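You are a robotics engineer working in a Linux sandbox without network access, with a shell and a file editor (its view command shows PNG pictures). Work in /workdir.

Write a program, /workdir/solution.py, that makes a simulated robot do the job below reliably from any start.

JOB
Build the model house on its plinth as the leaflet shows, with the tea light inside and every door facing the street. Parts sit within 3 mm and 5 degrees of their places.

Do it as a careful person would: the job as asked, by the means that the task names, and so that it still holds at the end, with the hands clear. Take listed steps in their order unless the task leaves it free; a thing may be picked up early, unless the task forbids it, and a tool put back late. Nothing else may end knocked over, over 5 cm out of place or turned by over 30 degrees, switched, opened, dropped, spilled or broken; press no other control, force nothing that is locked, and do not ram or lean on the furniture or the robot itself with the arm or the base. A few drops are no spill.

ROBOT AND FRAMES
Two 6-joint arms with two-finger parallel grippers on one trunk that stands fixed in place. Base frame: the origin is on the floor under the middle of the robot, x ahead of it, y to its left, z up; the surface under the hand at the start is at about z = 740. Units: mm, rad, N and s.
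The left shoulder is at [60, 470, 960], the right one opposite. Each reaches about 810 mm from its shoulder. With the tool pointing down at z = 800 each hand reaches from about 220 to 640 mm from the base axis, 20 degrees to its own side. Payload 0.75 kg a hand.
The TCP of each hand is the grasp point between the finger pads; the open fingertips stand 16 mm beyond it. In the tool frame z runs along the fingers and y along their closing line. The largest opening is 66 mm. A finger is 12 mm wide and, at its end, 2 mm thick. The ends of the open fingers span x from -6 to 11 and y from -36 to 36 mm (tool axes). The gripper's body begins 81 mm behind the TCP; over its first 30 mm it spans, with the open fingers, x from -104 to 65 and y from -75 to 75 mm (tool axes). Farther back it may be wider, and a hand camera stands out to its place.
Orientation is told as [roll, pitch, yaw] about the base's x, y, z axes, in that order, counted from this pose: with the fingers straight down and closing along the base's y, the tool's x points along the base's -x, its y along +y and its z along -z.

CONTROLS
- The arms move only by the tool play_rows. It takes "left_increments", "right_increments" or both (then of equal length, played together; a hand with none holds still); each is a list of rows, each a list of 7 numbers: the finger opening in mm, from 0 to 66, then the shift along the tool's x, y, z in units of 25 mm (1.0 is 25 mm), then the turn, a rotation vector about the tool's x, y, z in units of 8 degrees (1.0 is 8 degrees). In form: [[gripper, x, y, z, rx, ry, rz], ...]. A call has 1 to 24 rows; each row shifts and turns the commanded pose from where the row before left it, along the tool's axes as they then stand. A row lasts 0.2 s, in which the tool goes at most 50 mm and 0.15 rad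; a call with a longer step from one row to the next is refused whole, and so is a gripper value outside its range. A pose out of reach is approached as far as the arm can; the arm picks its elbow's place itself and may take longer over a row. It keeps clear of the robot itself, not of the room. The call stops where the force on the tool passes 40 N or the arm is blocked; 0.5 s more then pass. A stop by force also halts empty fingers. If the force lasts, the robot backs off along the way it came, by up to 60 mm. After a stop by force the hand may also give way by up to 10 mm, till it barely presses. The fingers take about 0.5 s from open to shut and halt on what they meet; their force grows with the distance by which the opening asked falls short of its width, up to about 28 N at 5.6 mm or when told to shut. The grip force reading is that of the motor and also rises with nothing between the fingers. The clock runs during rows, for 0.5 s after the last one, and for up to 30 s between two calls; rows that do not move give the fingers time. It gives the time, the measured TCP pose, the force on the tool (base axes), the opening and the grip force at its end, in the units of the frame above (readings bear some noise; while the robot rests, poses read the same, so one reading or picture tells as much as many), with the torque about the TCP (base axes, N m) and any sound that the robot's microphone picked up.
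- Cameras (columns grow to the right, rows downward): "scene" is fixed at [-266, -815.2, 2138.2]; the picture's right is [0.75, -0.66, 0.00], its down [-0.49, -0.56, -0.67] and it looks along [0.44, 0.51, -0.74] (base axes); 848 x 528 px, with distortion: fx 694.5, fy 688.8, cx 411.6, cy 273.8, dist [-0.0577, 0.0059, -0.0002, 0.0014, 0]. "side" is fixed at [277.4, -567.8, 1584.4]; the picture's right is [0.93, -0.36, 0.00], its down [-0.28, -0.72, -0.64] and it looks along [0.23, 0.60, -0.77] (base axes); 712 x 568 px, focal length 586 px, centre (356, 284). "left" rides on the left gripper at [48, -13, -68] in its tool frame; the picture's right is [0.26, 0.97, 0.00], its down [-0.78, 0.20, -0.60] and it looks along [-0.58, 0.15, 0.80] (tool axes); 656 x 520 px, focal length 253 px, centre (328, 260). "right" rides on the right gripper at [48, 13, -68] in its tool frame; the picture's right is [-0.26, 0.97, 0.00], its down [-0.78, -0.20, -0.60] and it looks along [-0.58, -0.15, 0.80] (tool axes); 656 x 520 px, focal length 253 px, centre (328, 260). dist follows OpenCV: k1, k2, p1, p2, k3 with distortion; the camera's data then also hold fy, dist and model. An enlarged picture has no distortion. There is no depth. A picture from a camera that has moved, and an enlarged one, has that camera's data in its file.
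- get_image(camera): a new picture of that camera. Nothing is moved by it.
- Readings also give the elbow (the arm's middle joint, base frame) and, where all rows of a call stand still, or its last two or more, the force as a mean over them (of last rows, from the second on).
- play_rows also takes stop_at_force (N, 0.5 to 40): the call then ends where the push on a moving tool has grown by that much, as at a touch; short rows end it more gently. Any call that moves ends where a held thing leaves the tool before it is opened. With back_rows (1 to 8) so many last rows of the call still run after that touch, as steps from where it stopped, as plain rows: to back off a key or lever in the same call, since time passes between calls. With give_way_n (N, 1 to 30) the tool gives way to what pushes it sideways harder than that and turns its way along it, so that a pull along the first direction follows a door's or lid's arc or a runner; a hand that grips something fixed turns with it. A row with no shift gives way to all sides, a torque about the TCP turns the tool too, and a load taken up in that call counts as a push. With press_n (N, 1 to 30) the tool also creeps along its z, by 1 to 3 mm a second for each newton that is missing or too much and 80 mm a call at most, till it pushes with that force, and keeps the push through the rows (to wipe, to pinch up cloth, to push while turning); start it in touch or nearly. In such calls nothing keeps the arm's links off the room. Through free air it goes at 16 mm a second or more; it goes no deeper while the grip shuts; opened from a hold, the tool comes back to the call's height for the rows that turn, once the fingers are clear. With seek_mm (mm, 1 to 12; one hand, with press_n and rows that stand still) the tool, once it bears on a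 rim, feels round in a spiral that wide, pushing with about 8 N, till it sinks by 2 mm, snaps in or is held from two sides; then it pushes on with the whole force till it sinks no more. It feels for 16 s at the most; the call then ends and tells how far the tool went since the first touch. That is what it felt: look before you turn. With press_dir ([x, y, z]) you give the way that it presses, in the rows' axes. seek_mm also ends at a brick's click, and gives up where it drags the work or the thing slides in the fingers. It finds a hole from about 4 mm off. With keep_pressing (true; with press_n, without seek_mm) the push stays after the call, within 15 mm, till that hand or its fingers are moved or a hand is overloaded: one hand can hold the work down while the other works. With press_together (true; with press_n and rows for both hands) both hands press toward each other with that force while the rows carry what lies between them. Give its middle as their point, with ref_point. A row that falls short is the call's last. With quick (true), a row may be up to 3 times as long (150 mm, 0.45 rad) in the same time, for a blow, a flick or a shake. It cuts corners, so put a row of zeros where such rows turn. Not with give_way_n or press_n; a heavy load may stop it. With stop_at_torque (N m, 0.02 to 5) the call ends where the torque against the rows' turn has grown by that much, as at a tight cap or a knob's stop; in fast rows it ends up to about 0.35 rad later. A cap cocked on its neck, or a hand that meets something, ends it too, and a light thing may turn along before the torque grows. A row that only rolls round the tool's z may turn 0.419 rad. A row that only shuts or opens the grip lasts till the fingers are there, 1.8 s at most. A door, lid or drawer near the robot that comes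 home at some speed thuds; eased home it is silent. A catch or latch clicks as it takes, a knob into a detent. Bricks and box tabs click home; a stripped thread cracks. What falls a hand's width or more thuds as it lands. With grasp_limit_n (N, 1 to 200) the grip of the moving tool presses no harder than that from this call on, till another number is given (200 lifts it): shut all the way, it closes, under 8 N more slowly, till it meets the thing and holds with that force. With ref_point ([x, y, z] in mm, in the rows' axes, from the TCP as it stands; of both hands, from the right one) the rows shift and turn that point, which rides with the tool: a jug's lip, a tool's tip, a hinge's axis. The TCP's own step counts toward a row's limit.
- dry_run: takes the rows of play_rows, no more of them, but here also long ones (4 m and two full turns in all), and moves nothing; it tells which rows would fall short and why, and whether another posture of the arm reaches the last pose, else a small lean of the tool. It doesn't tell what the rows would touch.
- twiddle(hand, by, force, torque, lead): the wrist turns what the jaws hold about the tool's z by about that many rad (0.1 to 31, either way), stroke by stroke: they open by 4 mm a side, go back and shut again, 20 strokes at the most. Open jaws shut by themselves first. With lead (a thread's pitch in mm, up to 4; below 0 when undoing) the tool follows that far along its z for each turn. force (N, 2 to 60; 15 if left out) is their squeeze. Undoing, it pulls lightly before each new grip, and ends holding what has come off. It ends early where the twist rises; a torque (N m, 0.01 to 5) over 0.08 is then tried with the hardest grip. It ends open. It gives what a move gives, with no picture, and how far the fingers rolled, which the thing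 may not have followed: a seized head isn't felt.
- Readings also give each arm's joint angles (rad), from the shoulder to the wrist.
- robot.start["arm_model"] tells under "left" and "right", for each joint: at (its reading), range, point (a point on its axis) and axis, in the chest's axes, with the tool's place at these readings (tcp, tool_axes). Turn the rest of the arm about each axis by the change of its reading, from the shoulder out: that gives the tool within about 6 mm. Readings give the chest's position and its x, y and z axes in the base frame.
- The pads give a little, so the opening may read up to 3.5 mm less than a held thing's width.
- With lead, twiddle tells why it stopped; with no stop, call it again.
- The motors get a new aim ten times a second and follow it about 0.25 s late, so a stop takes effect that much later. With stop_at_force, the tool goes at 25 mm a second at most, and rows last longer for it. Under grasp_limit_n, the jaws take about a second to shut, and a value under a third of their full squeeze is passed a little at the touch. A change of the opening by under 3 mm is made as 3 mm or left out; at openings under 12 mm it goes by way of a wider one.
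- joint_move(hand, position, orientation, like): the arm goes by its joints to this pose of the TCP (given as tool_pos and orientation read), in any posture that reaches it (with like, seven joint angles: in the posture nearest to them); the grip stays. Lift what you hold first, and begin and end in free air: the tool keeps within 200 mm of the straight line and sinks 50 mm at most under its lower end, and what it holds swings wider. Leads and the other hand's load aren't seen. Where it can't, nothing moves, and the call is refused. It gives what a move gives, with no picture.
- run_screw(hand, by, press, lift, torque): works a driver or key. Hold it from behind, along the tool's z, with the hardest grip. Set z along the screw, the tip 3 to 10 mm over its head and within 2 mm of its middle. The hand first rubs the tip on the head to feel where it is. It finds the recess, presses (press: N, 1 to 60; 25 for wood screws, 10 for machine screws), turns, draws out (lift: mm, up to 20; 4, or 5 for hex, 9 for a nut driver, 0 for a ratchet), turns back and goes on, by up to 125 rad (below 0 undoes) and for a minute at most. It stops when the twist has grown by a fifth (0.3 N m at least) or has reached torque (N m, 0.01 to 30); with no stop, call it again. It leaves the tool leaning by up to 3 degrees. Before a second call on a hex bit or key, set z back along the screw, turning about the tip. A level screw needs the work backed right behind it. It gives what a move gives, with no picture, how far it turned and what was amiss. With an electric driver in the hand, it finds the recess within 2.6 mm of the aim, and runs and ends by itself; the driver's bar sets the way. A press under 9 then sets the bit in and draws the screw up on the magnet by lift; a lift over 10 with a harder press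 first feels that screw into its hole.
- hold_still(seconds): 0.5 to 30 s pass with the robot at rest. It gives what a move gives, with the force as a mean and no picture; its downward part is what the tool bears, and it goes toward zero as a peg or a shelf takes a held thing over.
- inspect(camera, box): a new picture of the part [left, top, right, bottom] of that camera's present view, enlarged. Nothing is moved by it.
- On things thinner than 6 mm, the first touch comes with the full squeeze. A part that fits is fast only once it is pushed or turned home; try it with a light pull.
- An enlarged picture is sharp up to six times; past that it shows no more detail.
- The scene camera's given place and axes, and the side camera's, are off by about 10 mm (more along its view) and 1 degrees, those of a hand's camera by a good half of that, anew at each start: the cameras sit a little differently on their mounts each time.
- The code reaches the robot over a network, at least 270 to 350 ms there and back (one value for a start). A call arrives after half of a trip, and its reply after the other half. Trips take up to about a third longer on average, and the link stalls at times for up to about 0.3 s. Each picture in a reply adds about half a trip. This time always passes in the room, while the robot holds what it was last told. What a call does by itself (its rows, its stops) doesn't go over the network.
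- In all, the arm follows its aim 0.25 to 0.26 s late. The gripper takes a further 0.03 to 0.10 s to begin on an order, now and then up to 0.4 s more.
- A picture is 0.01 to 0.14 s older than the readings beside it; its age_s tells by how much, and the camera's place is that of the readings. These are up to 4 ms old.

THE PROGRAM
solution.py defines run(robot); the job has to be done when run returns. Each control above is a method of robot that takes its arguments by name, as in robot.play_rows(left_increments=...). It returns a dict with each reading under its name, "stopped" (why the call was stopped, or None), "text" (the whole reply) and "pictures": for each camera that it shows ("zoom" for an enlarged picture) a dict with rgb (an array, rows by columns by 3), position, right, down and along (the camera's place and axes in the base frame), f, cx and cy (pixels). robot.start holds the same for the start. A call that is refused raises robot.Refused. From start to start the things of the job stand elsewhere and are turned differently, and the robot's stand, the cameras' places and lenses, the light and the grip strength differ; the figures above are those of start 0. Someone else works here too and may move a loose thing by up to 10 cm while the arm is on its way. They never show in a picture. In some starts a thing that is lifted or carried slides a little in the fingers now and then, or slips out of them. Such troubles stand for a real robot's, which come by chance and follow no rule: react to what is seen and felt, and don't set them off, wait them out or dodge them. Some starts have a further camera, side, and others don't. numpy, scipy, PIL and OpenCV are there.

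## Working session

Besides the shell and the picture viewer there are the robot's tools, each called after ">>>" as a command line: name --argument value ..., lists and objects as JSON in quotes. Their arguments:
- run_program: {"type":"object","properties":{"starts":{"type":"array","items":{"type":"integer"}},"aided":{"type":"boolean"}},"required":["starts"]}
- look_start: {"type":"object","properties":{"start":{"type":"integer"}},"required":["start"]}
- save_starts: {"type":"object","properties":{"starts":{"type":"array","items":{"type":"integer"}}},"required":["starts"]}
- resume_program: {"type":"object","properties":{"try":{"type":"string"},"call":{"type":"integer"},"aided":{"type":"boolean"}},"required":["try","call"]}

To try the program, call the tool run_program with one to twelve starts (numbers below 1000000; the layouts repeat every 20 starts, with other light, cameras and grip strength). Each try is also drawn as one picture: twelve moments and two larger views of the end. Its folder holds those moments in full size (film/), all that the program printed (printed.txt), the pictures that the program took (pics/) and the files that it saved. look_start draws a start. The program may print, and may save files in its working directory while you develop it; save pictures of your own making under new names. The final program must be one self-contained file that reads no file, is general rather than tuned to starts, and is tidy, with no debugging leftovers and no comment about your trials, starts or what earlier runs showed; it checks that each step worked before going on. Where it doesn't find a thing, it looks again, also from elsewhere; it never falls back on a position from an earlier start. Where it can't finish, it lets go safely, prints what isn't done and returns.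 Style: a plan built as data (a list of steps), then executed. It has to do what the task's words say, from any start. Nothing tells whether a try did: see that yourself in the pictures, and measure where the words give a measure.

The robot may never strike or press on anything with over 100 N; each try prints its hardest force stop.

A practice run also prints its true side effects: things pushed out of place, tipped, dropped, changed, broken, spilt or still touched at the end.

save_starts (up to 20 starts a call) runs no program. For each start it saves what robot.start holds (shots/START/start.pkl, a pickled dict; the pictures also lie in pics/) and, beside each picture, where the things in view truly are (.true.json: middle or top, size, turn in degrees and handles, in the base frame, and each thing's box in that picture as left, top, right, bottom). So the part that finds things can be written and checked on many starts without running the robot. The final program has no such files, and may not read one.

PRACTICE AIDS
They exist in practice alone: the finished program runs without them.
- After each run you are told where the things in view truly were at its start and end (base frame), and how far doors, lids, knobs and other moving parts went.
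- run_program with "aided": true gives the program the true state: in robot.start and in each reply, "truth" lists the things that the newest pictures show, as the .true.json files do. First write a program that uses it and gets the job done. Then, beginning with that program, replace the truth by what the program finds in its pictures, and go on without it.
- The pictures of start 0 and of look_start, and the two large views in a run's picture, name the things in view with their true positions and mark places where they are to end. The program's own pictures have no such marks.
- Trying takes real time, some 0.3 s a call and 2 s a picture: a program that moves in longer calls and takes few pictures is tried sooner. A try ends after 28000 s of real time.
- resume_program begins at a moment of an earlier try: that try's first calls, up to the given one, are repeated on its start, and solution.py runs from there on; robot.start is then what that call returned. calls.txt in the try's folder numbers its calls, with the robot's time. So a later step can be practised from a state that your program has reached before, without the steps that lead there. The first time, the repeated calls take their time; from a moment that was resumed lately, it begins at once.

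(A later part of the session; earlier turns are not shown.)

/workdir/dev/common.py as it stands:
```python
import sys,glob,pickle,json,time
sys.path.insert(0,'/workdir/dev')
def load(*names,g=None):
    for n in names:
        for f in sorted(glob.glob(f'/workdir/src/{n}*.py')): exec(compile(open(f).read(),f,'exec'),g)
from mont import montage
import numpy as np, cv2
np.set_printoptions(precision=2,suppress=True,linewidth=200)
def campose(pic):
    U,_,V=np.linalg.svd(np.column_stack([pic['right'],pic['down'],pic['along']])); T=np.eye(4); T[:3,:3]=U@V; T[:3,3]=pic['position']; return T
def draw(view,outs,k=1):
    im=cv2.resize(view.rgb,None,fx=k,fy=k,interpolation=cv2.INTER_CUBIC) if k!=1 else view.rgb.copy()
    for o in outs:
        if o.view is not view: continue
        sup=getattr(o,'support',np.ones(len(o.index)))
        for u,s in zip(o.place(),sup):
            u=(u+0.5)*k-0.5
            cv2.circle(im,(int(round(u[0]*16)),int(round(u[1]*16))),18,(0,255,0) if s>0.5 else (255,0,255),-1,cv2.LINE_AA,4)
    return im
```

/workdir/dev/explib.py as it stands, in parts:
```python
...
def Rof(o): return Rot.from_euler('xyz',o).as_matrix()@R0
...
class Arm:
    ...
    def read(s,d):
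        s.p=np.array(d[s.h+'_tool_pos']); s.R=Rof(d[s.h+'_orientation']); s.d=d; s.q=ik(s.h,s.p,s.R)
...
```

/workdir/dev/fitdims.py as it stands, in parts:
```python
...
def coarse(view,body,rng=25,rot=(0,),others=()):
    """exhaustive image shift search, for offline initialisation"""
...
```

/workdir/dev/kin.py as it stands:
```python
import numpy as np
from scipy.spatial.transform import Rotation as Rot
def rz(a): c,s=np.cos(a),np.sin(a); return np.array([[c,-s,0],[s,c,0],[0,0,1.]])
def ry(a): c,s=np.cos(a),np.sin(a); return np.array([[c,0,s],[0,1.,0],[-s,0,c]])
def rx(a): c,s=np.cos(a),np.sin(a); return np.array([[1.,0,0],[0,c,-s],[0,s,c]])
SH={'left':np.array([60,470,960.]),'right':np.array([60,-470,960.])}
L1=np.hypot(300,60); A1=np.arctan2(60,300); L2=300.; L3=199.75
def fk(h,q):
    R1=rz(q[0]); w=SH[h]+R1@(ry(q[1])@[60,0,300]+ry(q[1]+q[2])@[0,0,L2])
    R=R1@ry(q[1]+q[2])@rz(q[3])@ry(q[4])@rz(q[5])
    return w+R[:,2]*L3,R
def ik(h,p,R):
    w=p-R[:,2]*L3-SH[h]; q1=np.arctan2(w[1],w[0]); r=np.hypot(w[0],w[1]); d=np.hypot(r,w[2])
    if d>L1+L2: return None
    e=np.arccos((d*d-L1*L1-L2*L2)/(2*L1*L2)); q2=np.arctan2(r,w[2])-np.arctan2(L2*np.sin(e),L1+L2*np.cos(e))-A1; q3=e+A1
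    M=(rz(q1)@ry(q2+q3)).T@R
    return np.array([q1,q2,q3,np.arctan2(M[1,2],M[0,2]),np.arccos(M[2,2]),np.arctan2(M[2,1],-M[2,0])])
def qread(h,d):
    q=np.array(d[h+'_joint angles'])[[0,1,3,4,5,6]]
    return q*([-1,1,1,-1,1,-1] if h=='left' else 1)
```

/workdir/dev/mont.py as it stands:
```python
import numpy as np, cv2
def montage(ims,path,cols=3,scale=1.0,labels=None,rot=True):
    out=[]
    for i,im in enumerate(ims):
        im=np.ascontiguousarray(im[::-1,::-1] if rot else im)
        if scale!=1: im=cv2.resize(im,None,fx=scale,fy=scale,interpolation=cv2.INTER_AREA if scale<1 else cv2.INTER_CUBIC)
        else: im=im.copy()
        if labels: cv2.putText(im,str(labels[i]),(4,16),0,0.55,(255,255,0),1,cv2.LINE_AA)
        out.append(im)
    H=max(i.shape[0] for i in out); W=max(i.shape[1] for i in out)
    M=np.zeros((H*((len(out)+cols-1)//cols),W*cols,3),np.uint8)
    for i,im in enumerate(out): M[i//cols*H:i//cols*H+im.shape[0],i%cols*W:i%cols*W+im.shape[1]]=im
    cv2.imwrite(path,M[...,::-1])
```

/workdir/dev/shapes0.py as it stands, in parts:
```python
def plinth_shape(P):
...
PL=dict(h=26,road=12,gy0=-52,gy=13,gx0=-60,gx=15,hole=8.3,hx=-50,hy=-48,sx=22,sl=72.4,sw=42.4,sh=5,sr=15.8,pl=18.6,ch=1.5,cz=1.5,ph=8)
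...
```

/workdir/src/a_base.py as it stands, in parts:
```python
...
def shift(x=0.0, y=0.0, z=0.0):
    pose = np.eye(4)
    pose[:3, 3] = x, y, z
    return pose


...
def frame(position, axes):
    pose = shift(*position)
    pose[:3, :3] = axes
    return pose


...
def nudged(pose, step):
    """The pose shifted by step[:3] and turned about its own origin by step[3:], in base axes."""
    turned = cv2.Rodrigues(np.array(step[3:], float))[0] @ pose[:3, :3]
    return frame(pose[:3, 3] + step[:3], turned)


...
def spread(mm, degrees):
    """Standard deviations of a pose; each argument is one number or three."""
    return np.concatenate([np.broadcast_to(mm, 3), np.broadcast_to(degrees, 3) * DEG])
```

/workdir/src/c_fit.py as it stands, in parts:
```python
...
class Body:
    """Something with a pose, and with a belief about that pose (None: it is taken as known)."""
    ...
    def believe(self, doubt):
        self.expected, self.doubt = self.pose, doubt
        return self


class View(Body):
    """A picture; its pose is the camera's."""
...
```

>>> run_program --starts '[0,8,13]'

```text
start 0: the program ran to its end; ended at 239 s after 150 calls; force stops 0; side effects: none; picture: runs/005_start0/film.png
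truly, at the start (base frame, mm): tea light middle [468.0, 336.0, 766.0], turned 155.0 degrees; shop storey middle [574.0, 116.0, 771.0], turned -90.0 degrees; teal storey middle [603.0, 218.0, 771.0], turned -90.0 degrees; pink storey middle [654.0, 324.0, 771.0], turned -67.0 degrees; flower trough middle [494.0, 228.0, 763.0], turned -146.0 degrees; flower trough middle [530.0, 332.0, 763.0], turned -127.0 degrees; balcony floor middle [601.0, -172.0, 760.0], turned -90.0 degrees; balcony floor middle [601.0, -262.0, 760.0], turned -90.0 degrees; roof terrace middle [513.0, -350.0, 758.0], turned -90.0 degrees; stair hut middle [467.0, -161.0, 770.0], turned 15.0 degrees; water tank middle [488.0, -262.0, 769.0], turned -90.0 degrees; street lamp middle [623.0, -347.0, 811.0], turned -90.0 degrees; storey board middle [558.0, 218.0, 744.0], turned -90.0 degrees; street plinth middle [548.0, -22.0, 757.0], turned -90.0 degrees; balcony board middle [558.0, -262.0, 752.0], turned -90.0 degrees; orange t-shirt middle [559.0, 506.0, 772.0], its own corners (two of the hem, then the upper outer ends) [[563.0, 427.0, 741.0], [555.0, 499.0, 741.0], [657.0, 555.0, 741.0], [482.0, 451.0, 741.0]], the middle of its top edge [581.0, 590.0, 745.0], 20% lying open
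truly, at the end (base frame, mm): tea light middle [468.0, 336.0, 766.0], turned 155.0 degrees; shop storey middle [574.0, 116.0, 771.0], turned -90.0 degrees; teal storey middle [603.0, 218.0, 771.0], turned -90.0 degrees; pink storey middle [654.0, 324.0, 771.0], turned -67.0 degrees; flower trough middle [494.0, 228.0, 763.0], turned -146.0 degrees; flower trough middle [530.0, 332.0, 763.0], turned -127.0 degrees; balcony floor middle [601.0, -172.0, 760.0], turned -90.0 degrees; balcony floor middle [601.0, -262.0, 760.0], turned -90.0 degrees; roof terrace middle [513.0, -350.0, 758.0], turned -90.0 degrees; stair hut middle [467.0, -161.0, 770.0], turned 15.0 degrees; water tank middle [488.0, -262.0, 769.0], turned -90.0 degrees; street lamp middle [623.0, -347.0, 811.0], turned -90.0 degrees; balcony board middle [558.0, -262.0, 752.0], turned -90.0 degrees; storey board middle [558.0, 218.0, 744.0], turned -90.0 degrees; orange t-shirt middle [559.0, 506.0, 772.0], its own corners (two of the hem, then the upper outer ends) [[563.0, 427.0, 741.0], [555.0, 499.0, 741.0], [657.0, 555.0, 741.0], [482.0, 451.0, 741.0]], the middle of its top edge [581.0, 590.0, 745.0], 20% lying open; checked napkin middle [573.0, -484.0, 765.0], its own corners [[550.0, -581.0, 761.0], [614.0, -478.0, 740.0], [524.0, -388.0, 740.0], [470.0, -527.0, 741.0]], 24% lying open

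start 8: the program ran to its end; ended at 250 s after 151 calls; force stops 0; side effects: none; picture: runs/005_start8/film.png
truly, at the start (base frame, mm): tea light middle [468.0, 192.0, 766.0], turned -139.0 degrees; shop storey middle [577.0, 115.0, 771.0], turned -7.0 degrees; teal storey middle [629.0, 224.0, 771.0], turned -97.0 degrees; pink storey middle [586.0, 304.0, 771.0], turned -83.0 degrees; flower trough middle [523.0, 221.0, 763.0], turned -56.0 degrees; flower trough middle [456.0, 262.0, 763.0], turned 80.0 degrees; balcony floor middle [613.0, -165.0, 759.0], turned -95.0 degrees; balcony floor middle [605.0, -254.0, 759.0], turned -95.0 degrees; roof terrace middle [509.0, -334.0, 757.0], turned -95.0 degrees; stair hut middle [473.0, -131.0, 769.0], turned 176.0 degrees; water tank middle [486.0, -213.0, 769.0], turned 21.0 degrees; street lamp middle [619.0, -341.0, 810.0], turned -95.0 degrees; storey board middle [552.0, 211.0, 744.0], turned -83.0 degrees; street plinth middle [548.0, -22.0, 757.0], turned -90.0 degrees
truly, at the end (base frame, mm): tea light middle [468.0, 192.0, 766.0], turned -139.0 degrees; shop storey middle [577.0, 115.0, 771.0], turned -7.0 degrees; teal storey middle [629.0, 224.0, 771.0], turned -97.0 degrees; pink storey middle [586.0, 304.0, 771.0], turned -83.0 degrees; flower trough middle [523.0, 221.0, 763.0], turned -56.0 degrees; flower trough middle [456.0, 262.0, 763.0], turned 80.0 degrees; balcony floor middle [613.0, -165.0, 759.0], turned -95.0 degrees; balcony floor middle [605.0, -254.0, 759.0], turned -95.0 degrees; roof terrace middle [509.0, -334.0, 757.0], turned -95.0 degrees; stair hut middle [473.0, -131.0, 769.0], turned 176.0 degrees; water tank middle [486.0, -213.0, 769.0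], turned 21.0 degrees; street lamp middle [619.0, -341.0, 810.0], turned -95.0 degrees; balcony board middle [562.0, -250.0, 752.0], turned -95.0 degrees; storey board middle [552.0, 211.0, 744.0], turned -83.0 degrees; checked napkin middle [572.0, -486.0, 765.0], its own corners [[547.0, -581.0, 759.0], [614.0, -477.0, 740.0], [524.0, -388.0, 740.0], [469.0, -525.0, 742.0]], 24% lying open; orange t-shirt middle [559.0, 506.0, 772.0], its own corners (two of the hem, then the upper outer ends) [[563.0, 427.0, 741.0], [555.0, 499.0, 741.0], [657.0, 555.0, 741.0], [482.0, 451.0, 741.0]], the middle of its top edge [581.0, 590.0, 745.0], 20% lying open

start 13: the program ran to its end; ended at 259 s after 151 calls; force stops 0; side effects: none; picture: runs/005_start13/film.png
truly, at the start (base frame, mm): tea light middle [459.0, 103.0, 766.0], turned 23.0 degrees; shop storey middle [586.0, 136.0, 771.0], turned -92.0 degrees; teal storey middle [589.0, 224.0, 771.0], turned -92.0 degrees; pink storey middle [622.0, 303.0, 771.0], turned -101.0 degrees; flower trough middle [535.0, 323.0, 763.0], turned -179.0 degrees; flower trough middle [458.0, 345.0, 763.0], turned -12.0 degrees; balcony floor middle [610.0, -136.0, 759.0], turned 85.0 degrees; balcony floor middle [582.0, -247.0, 759.0], turned 176.0 degrees; roof terrace middle [521.0, -344.0, 757.0], turned -93.0 degrees; stair hut middle [515.0, -140.0, 769.0], turned 72.0 degrees; water tank middle [504.0, -244.0, 769.0], turned -177.0 degrees; street lamp middle [631.0, -347.0, 810.0], turned -93.0 degrees; storey board middle [544.0, 226.0, 744.0], turned -92.0 degrees; street plinth middle [548.0, -22.0, 757.0], turned -90.0 degrees; balcony board middle [571.0, -258.0, 752.0], turned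 -93.0 degrees; orange t-shirt middle [559.0, 506.0, 772.0], its own corners (two of the hem, then the upper outer ends) [[563.0, 427.0, 741.0], [555.0, 499.0, 741.0], [657.0, 555.0, 741.0], [482.0, 451.0, 741.0]], the middle of its top edge [581.0, 590.0, 745.0], 20% lying open
truly, at the end (base frame, mm): tea light middle [459.0, 103.0, 766.0], turned 23.0 degrees; shop storey middle [586.0, 136.0, 771.0], turned -92.0 degrees; teal storey middle [589.0, 224.0, 771.0], turned -92.0 degrees; pink storey middle [622.0, 303.0, 771.0], turned -101.0 degrees; flower trough middle [535.0, 323.0, 763.0], turned -179.0 degrees; flower trough middle [458.0, 345.0, 763.0], turned -12.0 degrees; balcony floor middle [610.0, -136.0, 759.0], turned 85.0 degrees; balcony floor middle [582.0, -247.0, 759.0], turned 176.0 degrees; roof terrace middle [521.0, -344.0, 757.0], turned -93.0 degrees; stair hut middle [515.0, -140.0, 769.0], turned 72.0 degrees; water tank middle [504.0, -244.0, 769.0], turned -177.0 degrees; street lamp middle [631.0, -347.0, 810.0], turned -93.0 degrees; storey board middle [544.0, 226.0, 744.0], turned -92.0 degrees; balcony board middle [571.0, -258.0, 752.0], turned -93.0 degrees; checked napkin middle [572.0, -486.0, 765.0], its own corners [[547.0, -581.0, 759.0], [614.0, -476.0, 740.0], [522.0, -389.0, 740.0], [469.0, -525.0, 742.0]], 24% lying open; orange t-shirt middle [559.0, 506.0, 772.0], its own corners (two of the hem, then the upper outer ends) [[563.0, 427.0, 741.0], [555.0, 499.0, 741.0], [657.0, 555.0, 741.0], [482.0, 451.0, 741.0]], the middle of its top edge [581.0, 590.0, 745.0], 20% lying open
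```

```bash
cd /workdir; ls runs; grep -c . runs/00[5-7]*/out.txt; grep -h 'REACH\|force\|block' runs/00[5-7]*/out.txt | head
```

```text
002_start0
003_start0
004_start0
005_start0
005_start13
005_start8
runs/005_start0/out.txt:78
runs/005_start13/out.txt:78
runs/005_start8/out.txt:78
```

```bash
cd /workdir
cat > dev/c1.py <<'E'
from fitdims import *
exec(open('dev/shapes0.py').read())
PL.update(sx=22.2,sl=72.2,sw=42.2,sr=15.6,pl=18,ch=1.45)
sh=plinth_shape(PL); T=shift(548,-22,766)
res={}
for s in (0,8,13):
    L,P=pickle.load(open(f'runs/005_start{s}/log.pkl','rb'))
    for h in('left','right'):
        out=[]
        for p in P:
            if p['h']!=h or p['tag'].startswith('fingers'): continue
            v=View(p['pic'],campose(p['pic'])); b=Body(sh,T); coarse(v,b,rng=45,rot=(-5,-2.5,0,2.5,5))
            b.believe(spread(20,10)); fit([v],[b],reach=3,finest=0.8); b.believe(spread(20,10)); o=fit([v],[b],reach=1.5)[0]
            true=T@inv(b.pose)@v.pose
            out.append(dict(tag=p['tag'],q=p['q'],qc=p['qc'],p=p['p'],R=p['R'],cam=v.pose,true=true,sup=o.support.mean(),n=len(o.index),d=L[p['n']-1]['d']))
        res[s,h]=out; print(s,h,np.array([o['sup'] for o in out]))
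pickle.dump(res,open('dev/cal.pkl','wb'))
E
time python3 dev/c1.py
cat > dev/c2.py <<'E'
from common import *
load('a_',g=globals())
from kin import *
from scipy.optimize import least_squares
res=pickle.load(open('dev/cal.pkl','rb'))
for (s,h),out in list(res.items())[:2]:
    print(s,h); m=[inv(frame(o['p'],o['R']))@o['cam'] for o in out]; print(np.mean(m,0).round(4).tolist(),np.std(m,0).max())
    for o in out[20:]:
        g=gap(o['true'],o['cam']); print(o['tag'],g[:3],g[3:]/DEG,1000*(o['q']-o['qc']))
E
python3 dev/c2.py
```

```text
0 left [0.64 0.83 0.84 0.81 0.82 0.83 0.81 0.79 0.82 0.82 0.82 0.81 0.82 0.82 0.81 0.82 0.83 0.61 0.82 0.84 0.81 0.81 0.8  0.81 0.82 0.81 0.81 0.82 0.81 0.81 0.81 0.81]
0 right [0.79 0.81 0.83 0.82 0.84 0.8  0.79 0.63 0.78 0.81 0.82 0.8  0.82 0.79 0.82 0.82 0.83 0.67 0.6  0.8  0.8  0.8  0.78 0.79 0.79 0.79 0.79 0.78 0.78 0.79 0.79 0.79]
8 left [0.8  0.82 0.82 0.59 0.76 0.82 0.8  0.81 0.79 0.82 0.83 0.83 0.76 0.81 0.82 0.82 0.81 0.81 0.81 0.84 0.8  0.81 0.8  0.8  0.81 0.8  0.81 0.8  0.8  0.8  0.8  0.81]
8 right [0.81 0.83 0.83 0.84 0.84 0.81 0.83 0.79 0.84 0.79 0.82 0.82 0.83 0.81 0.81 0.81 0.82 0.83 0.84 0.82 0.82 0.82 0.82 0.82 0.82 0.82 0.83 0.81 0.81 0.82 0.82 0.81]
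13 left [0.81 0.83 0.82 0.82 0.79 0.78 0.8  0.8  0.79 0.79 0.8  0.81 0.8  0.8  0.8  0.8  0.79 0.78 0.81 0.83 0.8  0.79 0.79 0.8  0.8  0.8  0.8  0.79 0.79 0.79 0.8  0.8 ]
13 right [0.82 0.79 0.81 0.63 0.82 0.79 0.82 0.77 0.8  0.8  0.72 0.81 0.82 0.8  0.8  0.8  0.8  0.83 0.85 0.49 0.81 0.82 0.81 0.8  0.8  0.81 0.81 0.82 0.8  0.8  0.82 0.81]
0 left
[[0.2558, -0.7762, -0.5762, 47.795], [0.9667, 0.2061, 0.1516, -12.7236], [0.0011, -0.5958, 0.8031, -67.8407], [0.0, 0.0, 0.0, 1.0]] 0.2726063544332156
back_0_1 [ 2.81  8.25 12.17] [-2.93  2.38  0.57] [ -0.27  14.97 -21.03   7.49  13.22  -2.97]
back_0_-1 [ 2.65  8.37 12.  ] [-2.94  2.34  0.54] [  3.43  18.4  -37.09   8.77  30.86  -1.45]
back_1_1 [ 2.91  8.02 11.97] [-2.96  2.37  0.64] [  3.5   46.34 -34.07   8.23  24.44   1.51]
back_1_-1 [ 2.57  8.38 11.83] [-2.91  2.32  0.54] [  3.5   11.34 -31.75   8.45  14.16   1.38]
back_2_1 [ 2.8   8.19 11.89] [-2.95  2.35  0.64] [  3.47  13.95 -12.41   6.27  15.99   1.82]
back_2_-1 [ 2.78  8.15 11.93] [-2.94  2.35  0.56] [  2.1   13.69 -22.3    9.55  14.42   1.17]
back_3_1 [ 2.72  8.23 11.94] [-2.94  2.36  0.6 ] [ 1.72 13.02 -9.77 11.95  9.16 -2.79]
back_3_-1 [ 2.8   8.35 12.18] [-2.94  2.36  0.57] [  1.12  12.62 -20.07   6.61  21.58  -1.95]
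back_4_1 [ 2.96  8.26 12.04] [-2.93  2.37  0.59] [  1.53  13.79 -21.12   9.23  15.3   -1.56]
back_4_-1 [ 2.7   8.19 12.05] [-2.92  2.35  0.62] [ 1.   12.95 -5.77 10.37  3.66 -1.2 ]
back_5_1 [ 2.7   8.16 11.93] [-2.93  2.35  0.61] [  1.34  13.77 -15.7    5.84  16.54   5.15]
back_5_-1 [ 2.83  8.32 12.4 ] [-2.91  2.36  0.56] [  1.19  14.5  -22.67   6.96  21.72  -6.84]
0 right
[[-0.2569, -0.7765, -0.5753, 47.4841], [0.9664, -0.2061, -0.1533, 12.7362], [0.0004, -0.5954, 0.8034, -66.8853], [0.0, 0.0, 0.0, 1.0]] 0.48396307575150554
back_0_1 [-9.48  5.12 -0.48] [ 1.81 -1.72  0.53] [  2.09  25.59 -46.13   1.34  18.88 -10.48]
back_0_-1 [-9.22  5.24 -0.24] [ 1.82 -1.71  0.54] [  1.    25.86 -42.59   1.81  20.63  -9.8 ]
back_1_1 [-9.48  4.89 -0.22] [ 1.82 -1.71  0.54] [  0.79  69.39 -83.82  -0.24  41.37 -13.06]
back_1_-1 [-8.95  5.32 -0.16] [ 1.82 -1.7   0.53] [  0.66  16.28 -42.46   1.41  13.52  -9.08]
back_2_1 [-9.48  5.04 -0.55] [ 1.84 -1.72  0.52] [  0.79  45.24 -71.77   2.06  38.04 -11.68]
back_2_-1 [-9.42  4.91 -0.4 ] [ 1.82 -1.71  0.55] [  0.75  36.37 -43.89  -0.39  22.79  -9.14]
back_3_1 [-9.33  5.21 -0.07] [ 1.82 -1.73  0.52] [  0.09  40.63 -62.87   5.73  29.73 -10.71]
back_3_-1 [-8.6   5.84 -0.09] [ 1.8  -1.71  0.53] [   0.44   83.56 -159.92   -1.96   81.53  -17.03]
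back_4_1 [-9.4   4.96 -0.28] [ 1.8  -1.71  0.53] [  0.36  54.3  -64.51   2.38  32.98 -14.81]
back_4_-1 [-9.32  4.96 -0.28] [ 1.82 -1.69  0.53] [   0.46   74.16 -138.55   -0.06   72.48  -18.9 ]
back_5_1 [-9.25  4.93 -0.16] [ 1.82 -1.72  0.54] [ -0.38  46.19 -47.58   2.29  25.1   -1.48]
back_5_-1 [-9.01  5.17 -0.28] [ 1.83 -1.71  0.53] [  0.23  51.3  -79.22  -0.31  38.84 -14.46]
real	3m22.762s
user	2m57.969s
sys	0m23.354s
```

```bash
cd /workdir; cat > dev/c3.py <<'E'
from common import *
load('a_',g=globals())
from kin import *
from explib import Rof
from scipy.optimize import least_squares
res=pickle.load(open('dev/cal.pkl','rb'))
d=pickle.load(open('shots/0/start.pkl','rb'))
M={}
for h in('left','right'):
    ms=[]
    for s in range(20):
        d=pickle.load(open(f'shots/{s}/start.pkl','rb')); ms.append(inv(frame(d[h+'_tool_pos'],Rof(d[h+'_orientation'])))@campose(d['pictures'][h]))
    m=np.mean(ms,0); U,_,V=np.linalg.svd(m[:3,:3]); m[:3,:3]=U@V; M[h]=m; print(h,m[:3].round(4).tolist(),np.std(ms,0)[:3,3])
pickle.dump(M,open('dev/mount.pkl','wb'))
for o in res[0,'right'][20:]:
    T=o['cam']@inv(M['right']); qq=ik('right',T[:3,3],T[:3,:3]); qr=qread('right',o['d'])
    print(o['tag'],o['qc'][2].round(3),'read-qc',1000*(qr-o['qc']),'cam-read',1000*(qq-qr),'dp',T[:3,3]-o['p'],o['p']-fk('right',o['qc'])[0],o['d']['right_contact_force'])
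E
sed -i '1i import numpy as np\nfrom scipy.spatial.transform import Rotation as Rot' dev/explib.py; python3 dev/c3.py
```

```text
left [[0.256, -0.7756, -0.5769, 47.5052], [0.9667, 0.2053, 0.153, -12.4917], [-0.0003, -0.5969, 0.8023, -67.5848]] [0.81 0.45 0.89]
right [[-0.2559, -0.7757, -0.5768, 47.2502], [0.9667, -0.2055, -0.1525, 12.558], [-0.0002, -0.5967, 0.8025, -66.6172]] [0.73 0.39 0.97]
back_0_1 0.444 read-qc [  0.87  33.63 -62.34   1.29  26.95 -13.3 ] cam-read [  1.22   6.81 -15.15   1.08  10.15   0.35] dp [0.03 0.47 0.48] [ 0.    2.6  -1.51] [1.5, 1.8, 0.1]
back_0_-1 0.444 read-qc [  0.87  30.63 -50.34   1.29  23.95 -11.3 ] cam-read [ 0.5   3.76 -9.73  0.57  7.19  1.11] dp [-0.11  0.29  0.14] [-0.2   1.4  -2.71] [4.5, 6.8, 1.1]
back_1_1 0.444 read-qc [  0.87  72.63 -88.34   0.29  42.95 -14.3 ] cam-read [ 0.41  3.3  -9.81  0.68  7.15  1.03] dp [-0.39  0.41  0.32] [ -0.9   -0.3  -16.11] [2.2, 3.6, -3.9]
back_1_-1 0.444 read-qc [  0.87  19.63 -48.34   1.29  16.95  -9.3 ] cam-read [ 0.69  2.26 -4.99  0.37  4.06  0.59] dp [-0.54  0.29 -0.09] [1.5  3.2  2.89] [3.2, 3.2, 1.9]
back_2_1 0.444 read-qc [  0.87  49.63 -79.34   1.29  40.95 -13.3 ] cam-read [ 0.07  2.73 -8.81  0.63  8.06  0.35] dp [-0.11  0.02  0.66] [-0.4   1.1  -5.51] [-3.4, -3.8, -0.9]
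back_2_-1 0.444 read-qc [ -0.13  40.63 -53.34   0.29  28.95 -11.3 ] cam-read [  1.14   6.35 -13.51  -0.11   8.14   0.1 ] dp [-0.15  0.32  0.52] [-0.6  -0.1  -8.41] [-2.1, -2.7, -2.0]
back_3_1 0.444 read-qc [ -0.13  46.63 -70.34   5.29  33.95 -13.3 ] cam-read [ 0.76 -1.32 -1.9   0.29  2.51  2.44] dp [-0.34  0.06  0.03] [-0.3   1.7  -5.61] [-0.4, -0.5, -1.5]
back_3_-1 0.444 read-qc [  -0.13   98.63 -187.34   -1.71   94.95  -21.3 ] cam-read [  1.14  14.09 -22.3   -0.68  12.29  -1.25] dp [-0.5   0.02 -2.63] [ 1.6   2.5  -2.01] [2.2, 2.4, 0.5]
back_4_1 0.444 read-qc [ -0.13  61.63 -81.34   1.29  42.95 -16.3 ] cam-read [ 0.82  2.1  -3.38  0.98  3.01  0.27] dp [-0.17  0.14  0.43] [ -1.1   -0.2  -13.01] [1.1, 1.9, -3.1]
back_4_-1 0.444 read-qc [  -0.13   77.63 -142.34    0.29   73.95  -20.3 ] cam-read [  1.02   8.32 -20.31  -0.01  11.83  -0.28] dp [-0.26  0.31  0.11] [ 0.9   2.1  -2.81] [-0.3, -1.3, -0.6]
back_5_1 0.444 read-qc [ -0.13  51.63 -57.34   1.29  30.95  -2.3 ] cam-read [ 1.01  2.42 -6.48  0.58  6.07  1.16] dp [-0.7   0.22  0.21] [ -1.1   -1.   -13.21] [-1.3, -3.1, -3.5]
back_5_-1 0.444 read-qc [ -0.13  54.63 -86.34   0.29  42.95 -14.3 ] cam-read [ 1.13  0.79 -1.63  0.38  2.45  0.98] dp [-0.64  0.26  0.13] [ 0.5   1.   -6.81] [6.4, 7.9, -0.8]
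```

```bash
cd /workdir; cat > dev/c4.py <<'E'
from common import *
load('a_',g=globals())
from kin import *
from scipy.optimize import least_squares
res=pickle.load(open('dev/cal.pkl','rb')); M=pickle.load(open('dev/mount.pkl','rb'))
def torques(h,q):
    R1=rz(q[0]); e=R1@ry(q[1])@[60,0,300]; w=e+R1@ry(q[1]+q[2])@[0,0,300]
    Rf=R1@ry(q[1]+q[2]); R5=Rf@rz(q[3]); R=R5@ry(q[4])@rz(q[5]); g=w+R[:,2]*100
    ms=[(0.8,e*0.6),(0.7,(e+w)/2),(0.9,g)]; dn=np.array([0,0,-1.])
    t=lambda o,ax,k: sum(m*np.cross(c-o,dn)@ax for m,c in ms[k:])/1000
    return np.array([0,t(0*e,R1[:,1],0),t(e,R1[:,1],1),t(w,Rf[:,2],2),t(w,R5[:,1],2),0])
def model(h,x,q,mode):
    dq=x[:6]*1e-3+x[12:18]*1e-3*torques(h,q)
    T=frame(*fk(h,q+dq))@nudged(M[h],np.r_[x[6:9],x[9:12]*1e-3])
    B=shift(*SH[h])@nudged(np.eye(4),np.r_[x[18:21],x[21:24]*1e-3])@shift(*-SH[h])
    return B@T
for mode,prior in (('off',[50]*6+[8]*3+[15]*3+[1e-3]*6+[1e-3]*6),('flex',[50]*6+[8]*3+[15]*3+[100]*6+[1e-3]*6),('flex+base',[50]*6+[8]*3+[15]*3+[100]*6+[3]*3+[10]*3)):
  print(mode)
  for (s,h),out in res.items():
    out=[o for o in out[:21] if o['sup']>0.75]
    Q=[]
    for o in out:
        T=o['cam']@inv(M[h]); Q.append(ik(h,T[:3,3],T[:3,:3]))
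    out=[o for o,q in zip(out,Q) if q is not None]; Q=[q for q in Q if q is not None]
    E=lambda x: np.array([gap(o['true'],model(h,x,q,mode)) for o,q in zip(out,Q)])
    r=least_squares(lambda x: np.r_[(E(x)/spread(0.5,0.1)).ravel(),x/prior],np.zeros(24),loss='soft_l1')
    e=E(r.x); x=r.x
    print(s,h[0],'rms',e[:,:3].std(0),e[:,3:].std(0)/DEG,'off',x[:6].round(0),'mnt',x[6:9].round(1),x[9:12].round(0),*(['flex',x[13:17].round(0)] if mode!='off' else []),*(['base',x[18:].round(1)] if mode=='flex+base' else []))
E
python3 dev/c4.py
```

```text
off
0 l rms [0.74 0.53 0.93] [0.11 0.08 0.1 ] off [ 28. -13.   6. -78.   2.  27.] mnt [ 1.6  2.4 -3.9] [  3. -13.   2.]
0 r rms [0.96 1.83 1.16] [0.08 0.1  0.1 ] off [ 12. -12.  15.  -8. -46.  10.] mnt [ 4.7  4.3 -1.4] [1. 1. 0.]
8 l rms [0.78 0.83 0.79] [0.04 0.05 0.07] off [ 29. -17.  16. -88. -15.  15.] mnt [ 4.3  4.5 -8.1] [-9. -3.  0.]
8 r rms [0.25 0.25 0.38] [0.04 0.02 0.03] off [-7. -1. -2. 22.  2. 39.] mnt [-1.9 -1.3  0.8] [ 4. -6.  3.]
13 l rms [0.48 0.57 1.03] [0.1  0.06 0.06] off [ 20.  -7.  11. -53.  -8.  11.] mnt [ 4.7 -0.5 -4.8] [ 5. -5.  1.]
13 r rms [0.62 1.12 1.11] [0.12 0.11 0.07] off [ 22. -10.   6. -44. -28.  33.] mnt [ 0.5  0.6 -0.4] [ 1. -7.  2.]
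flex
0 l rms [0.79 0.53 0.88] [0.09 0.08 0.09] off [ 28. -17.  14. -78.   3.  27.] mnt [ 1.6  2.5 -3.7] [  3. -13.   2.] flex [  4. -20.  52. -16.]
0 r rms [0.88 1.8  0.77] [0.13 0.09 0.04] off [ 11. -24.  20.  -8. -45.  10.] mnt [ 4.1  4.2 -0.7] [ 3. -0.  0.] flex [ 12.  -8. 103.   3.]
8 l rms [0.77 0.82 0.43] [0.07 0.06 0.06] off [ 29. -26.  14. -88. -15.  14.] mnt [ 4.3  4.4 -7.6] [-10.  -3.   0.] flex [10.  9. 22.  3.]
8 r rms [0.23 0.24 0.21] [0.04 0.03 0.03] off [-7. -4. -3. 22.  3. 39.] mnt [-1.8 -1.3  0.9] [ 4. -5.  3.] flex [  4.   5. -19. -14.]
13 l rms [0.49 0.6  0.96] [0.08 0.05 0.06] off [ 20. -13.  22. -53.  -7.  11.] mnt [ 4.9 -0.5 -4.7] [ 5. -4.  1.] flex [  8. -30. -45. -13.]
13 r rms [0.61 1.07 0.87] [0.14 0.07 0.07] off [ 22. -20.  13. -44. -28.  33.] mnt [0.4 0.4 0.2] [ 1. -8.  2.] flex [ 10. -17.  96.  18.]
flex+base
0 l rms [0.24 0.21 0.15] [0.03 0.03 0.03] off [ 23. -17.  -2. -70.   4.  23.] mnt [ 0.6  2.5 -4.3] [ -0. -13.   1.] flex [ 3.  1. -2. 14.] base [-0.4  2.1 -0.6 -1.4 10.4  0.9]
0 r rms [0.23 0.27 0.27] [0.03 0.03 0.02] off [  5.  -8.  -7. -10. -40.   4.] mnt [ 1.4  2.3 -0.6] [1. 1. 0.] flex [ -0.   6. -16. -10.] base [-8.9 -1.2  0.6 -4.9  8.8  0.2]
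8 l rms [0.17 0.2  0.32] [0.03 0.03 0.04] off [ 28.  -9.   0. -86. -12.  15.] mnt [ 2.7  4.  -8.2] [-10.  -2.   1.] flex [  1.   6. -19. -22.] base [-3.   3.3 -0.4 -0.9  2.4  1. ]
8 r rms [0.14 0.11 0.14] [0.03 0.02 0.02] off [-7.  3. -4. 23.  2. 39.] mnt [-1.9 -1.4  1.5] [ 4. -5.  3.] flex [ 1.  0. -5.  3.] base [-0.8 -0.5  1.4 -0.2 -1.6 -0.3]
13 l rms [0.19 0.31 0.32] [0.03 0.04 0.03] off [ 17.   1.   5. -60.  -8.  10.] mnt [ 4.6 -0.8 -4.7] [ 7. -4.  1.] flex [  1.   6. -19.  -9.] base [  0.7   2.1   0.2   2.5 -10.1   0.7]
13 r rms [0.21 0.14 0.21] [0.04 0.04 0.04] off [ 13. -14.  -7. -48. -25.  26.] mnt [-0.3 -1.5 -1.1] [ 1. -9.  2.] flex [ 2.  4. -8.  0.] base [-6.3  2.5 -0.4 -2.7 11.4  0.5]
```

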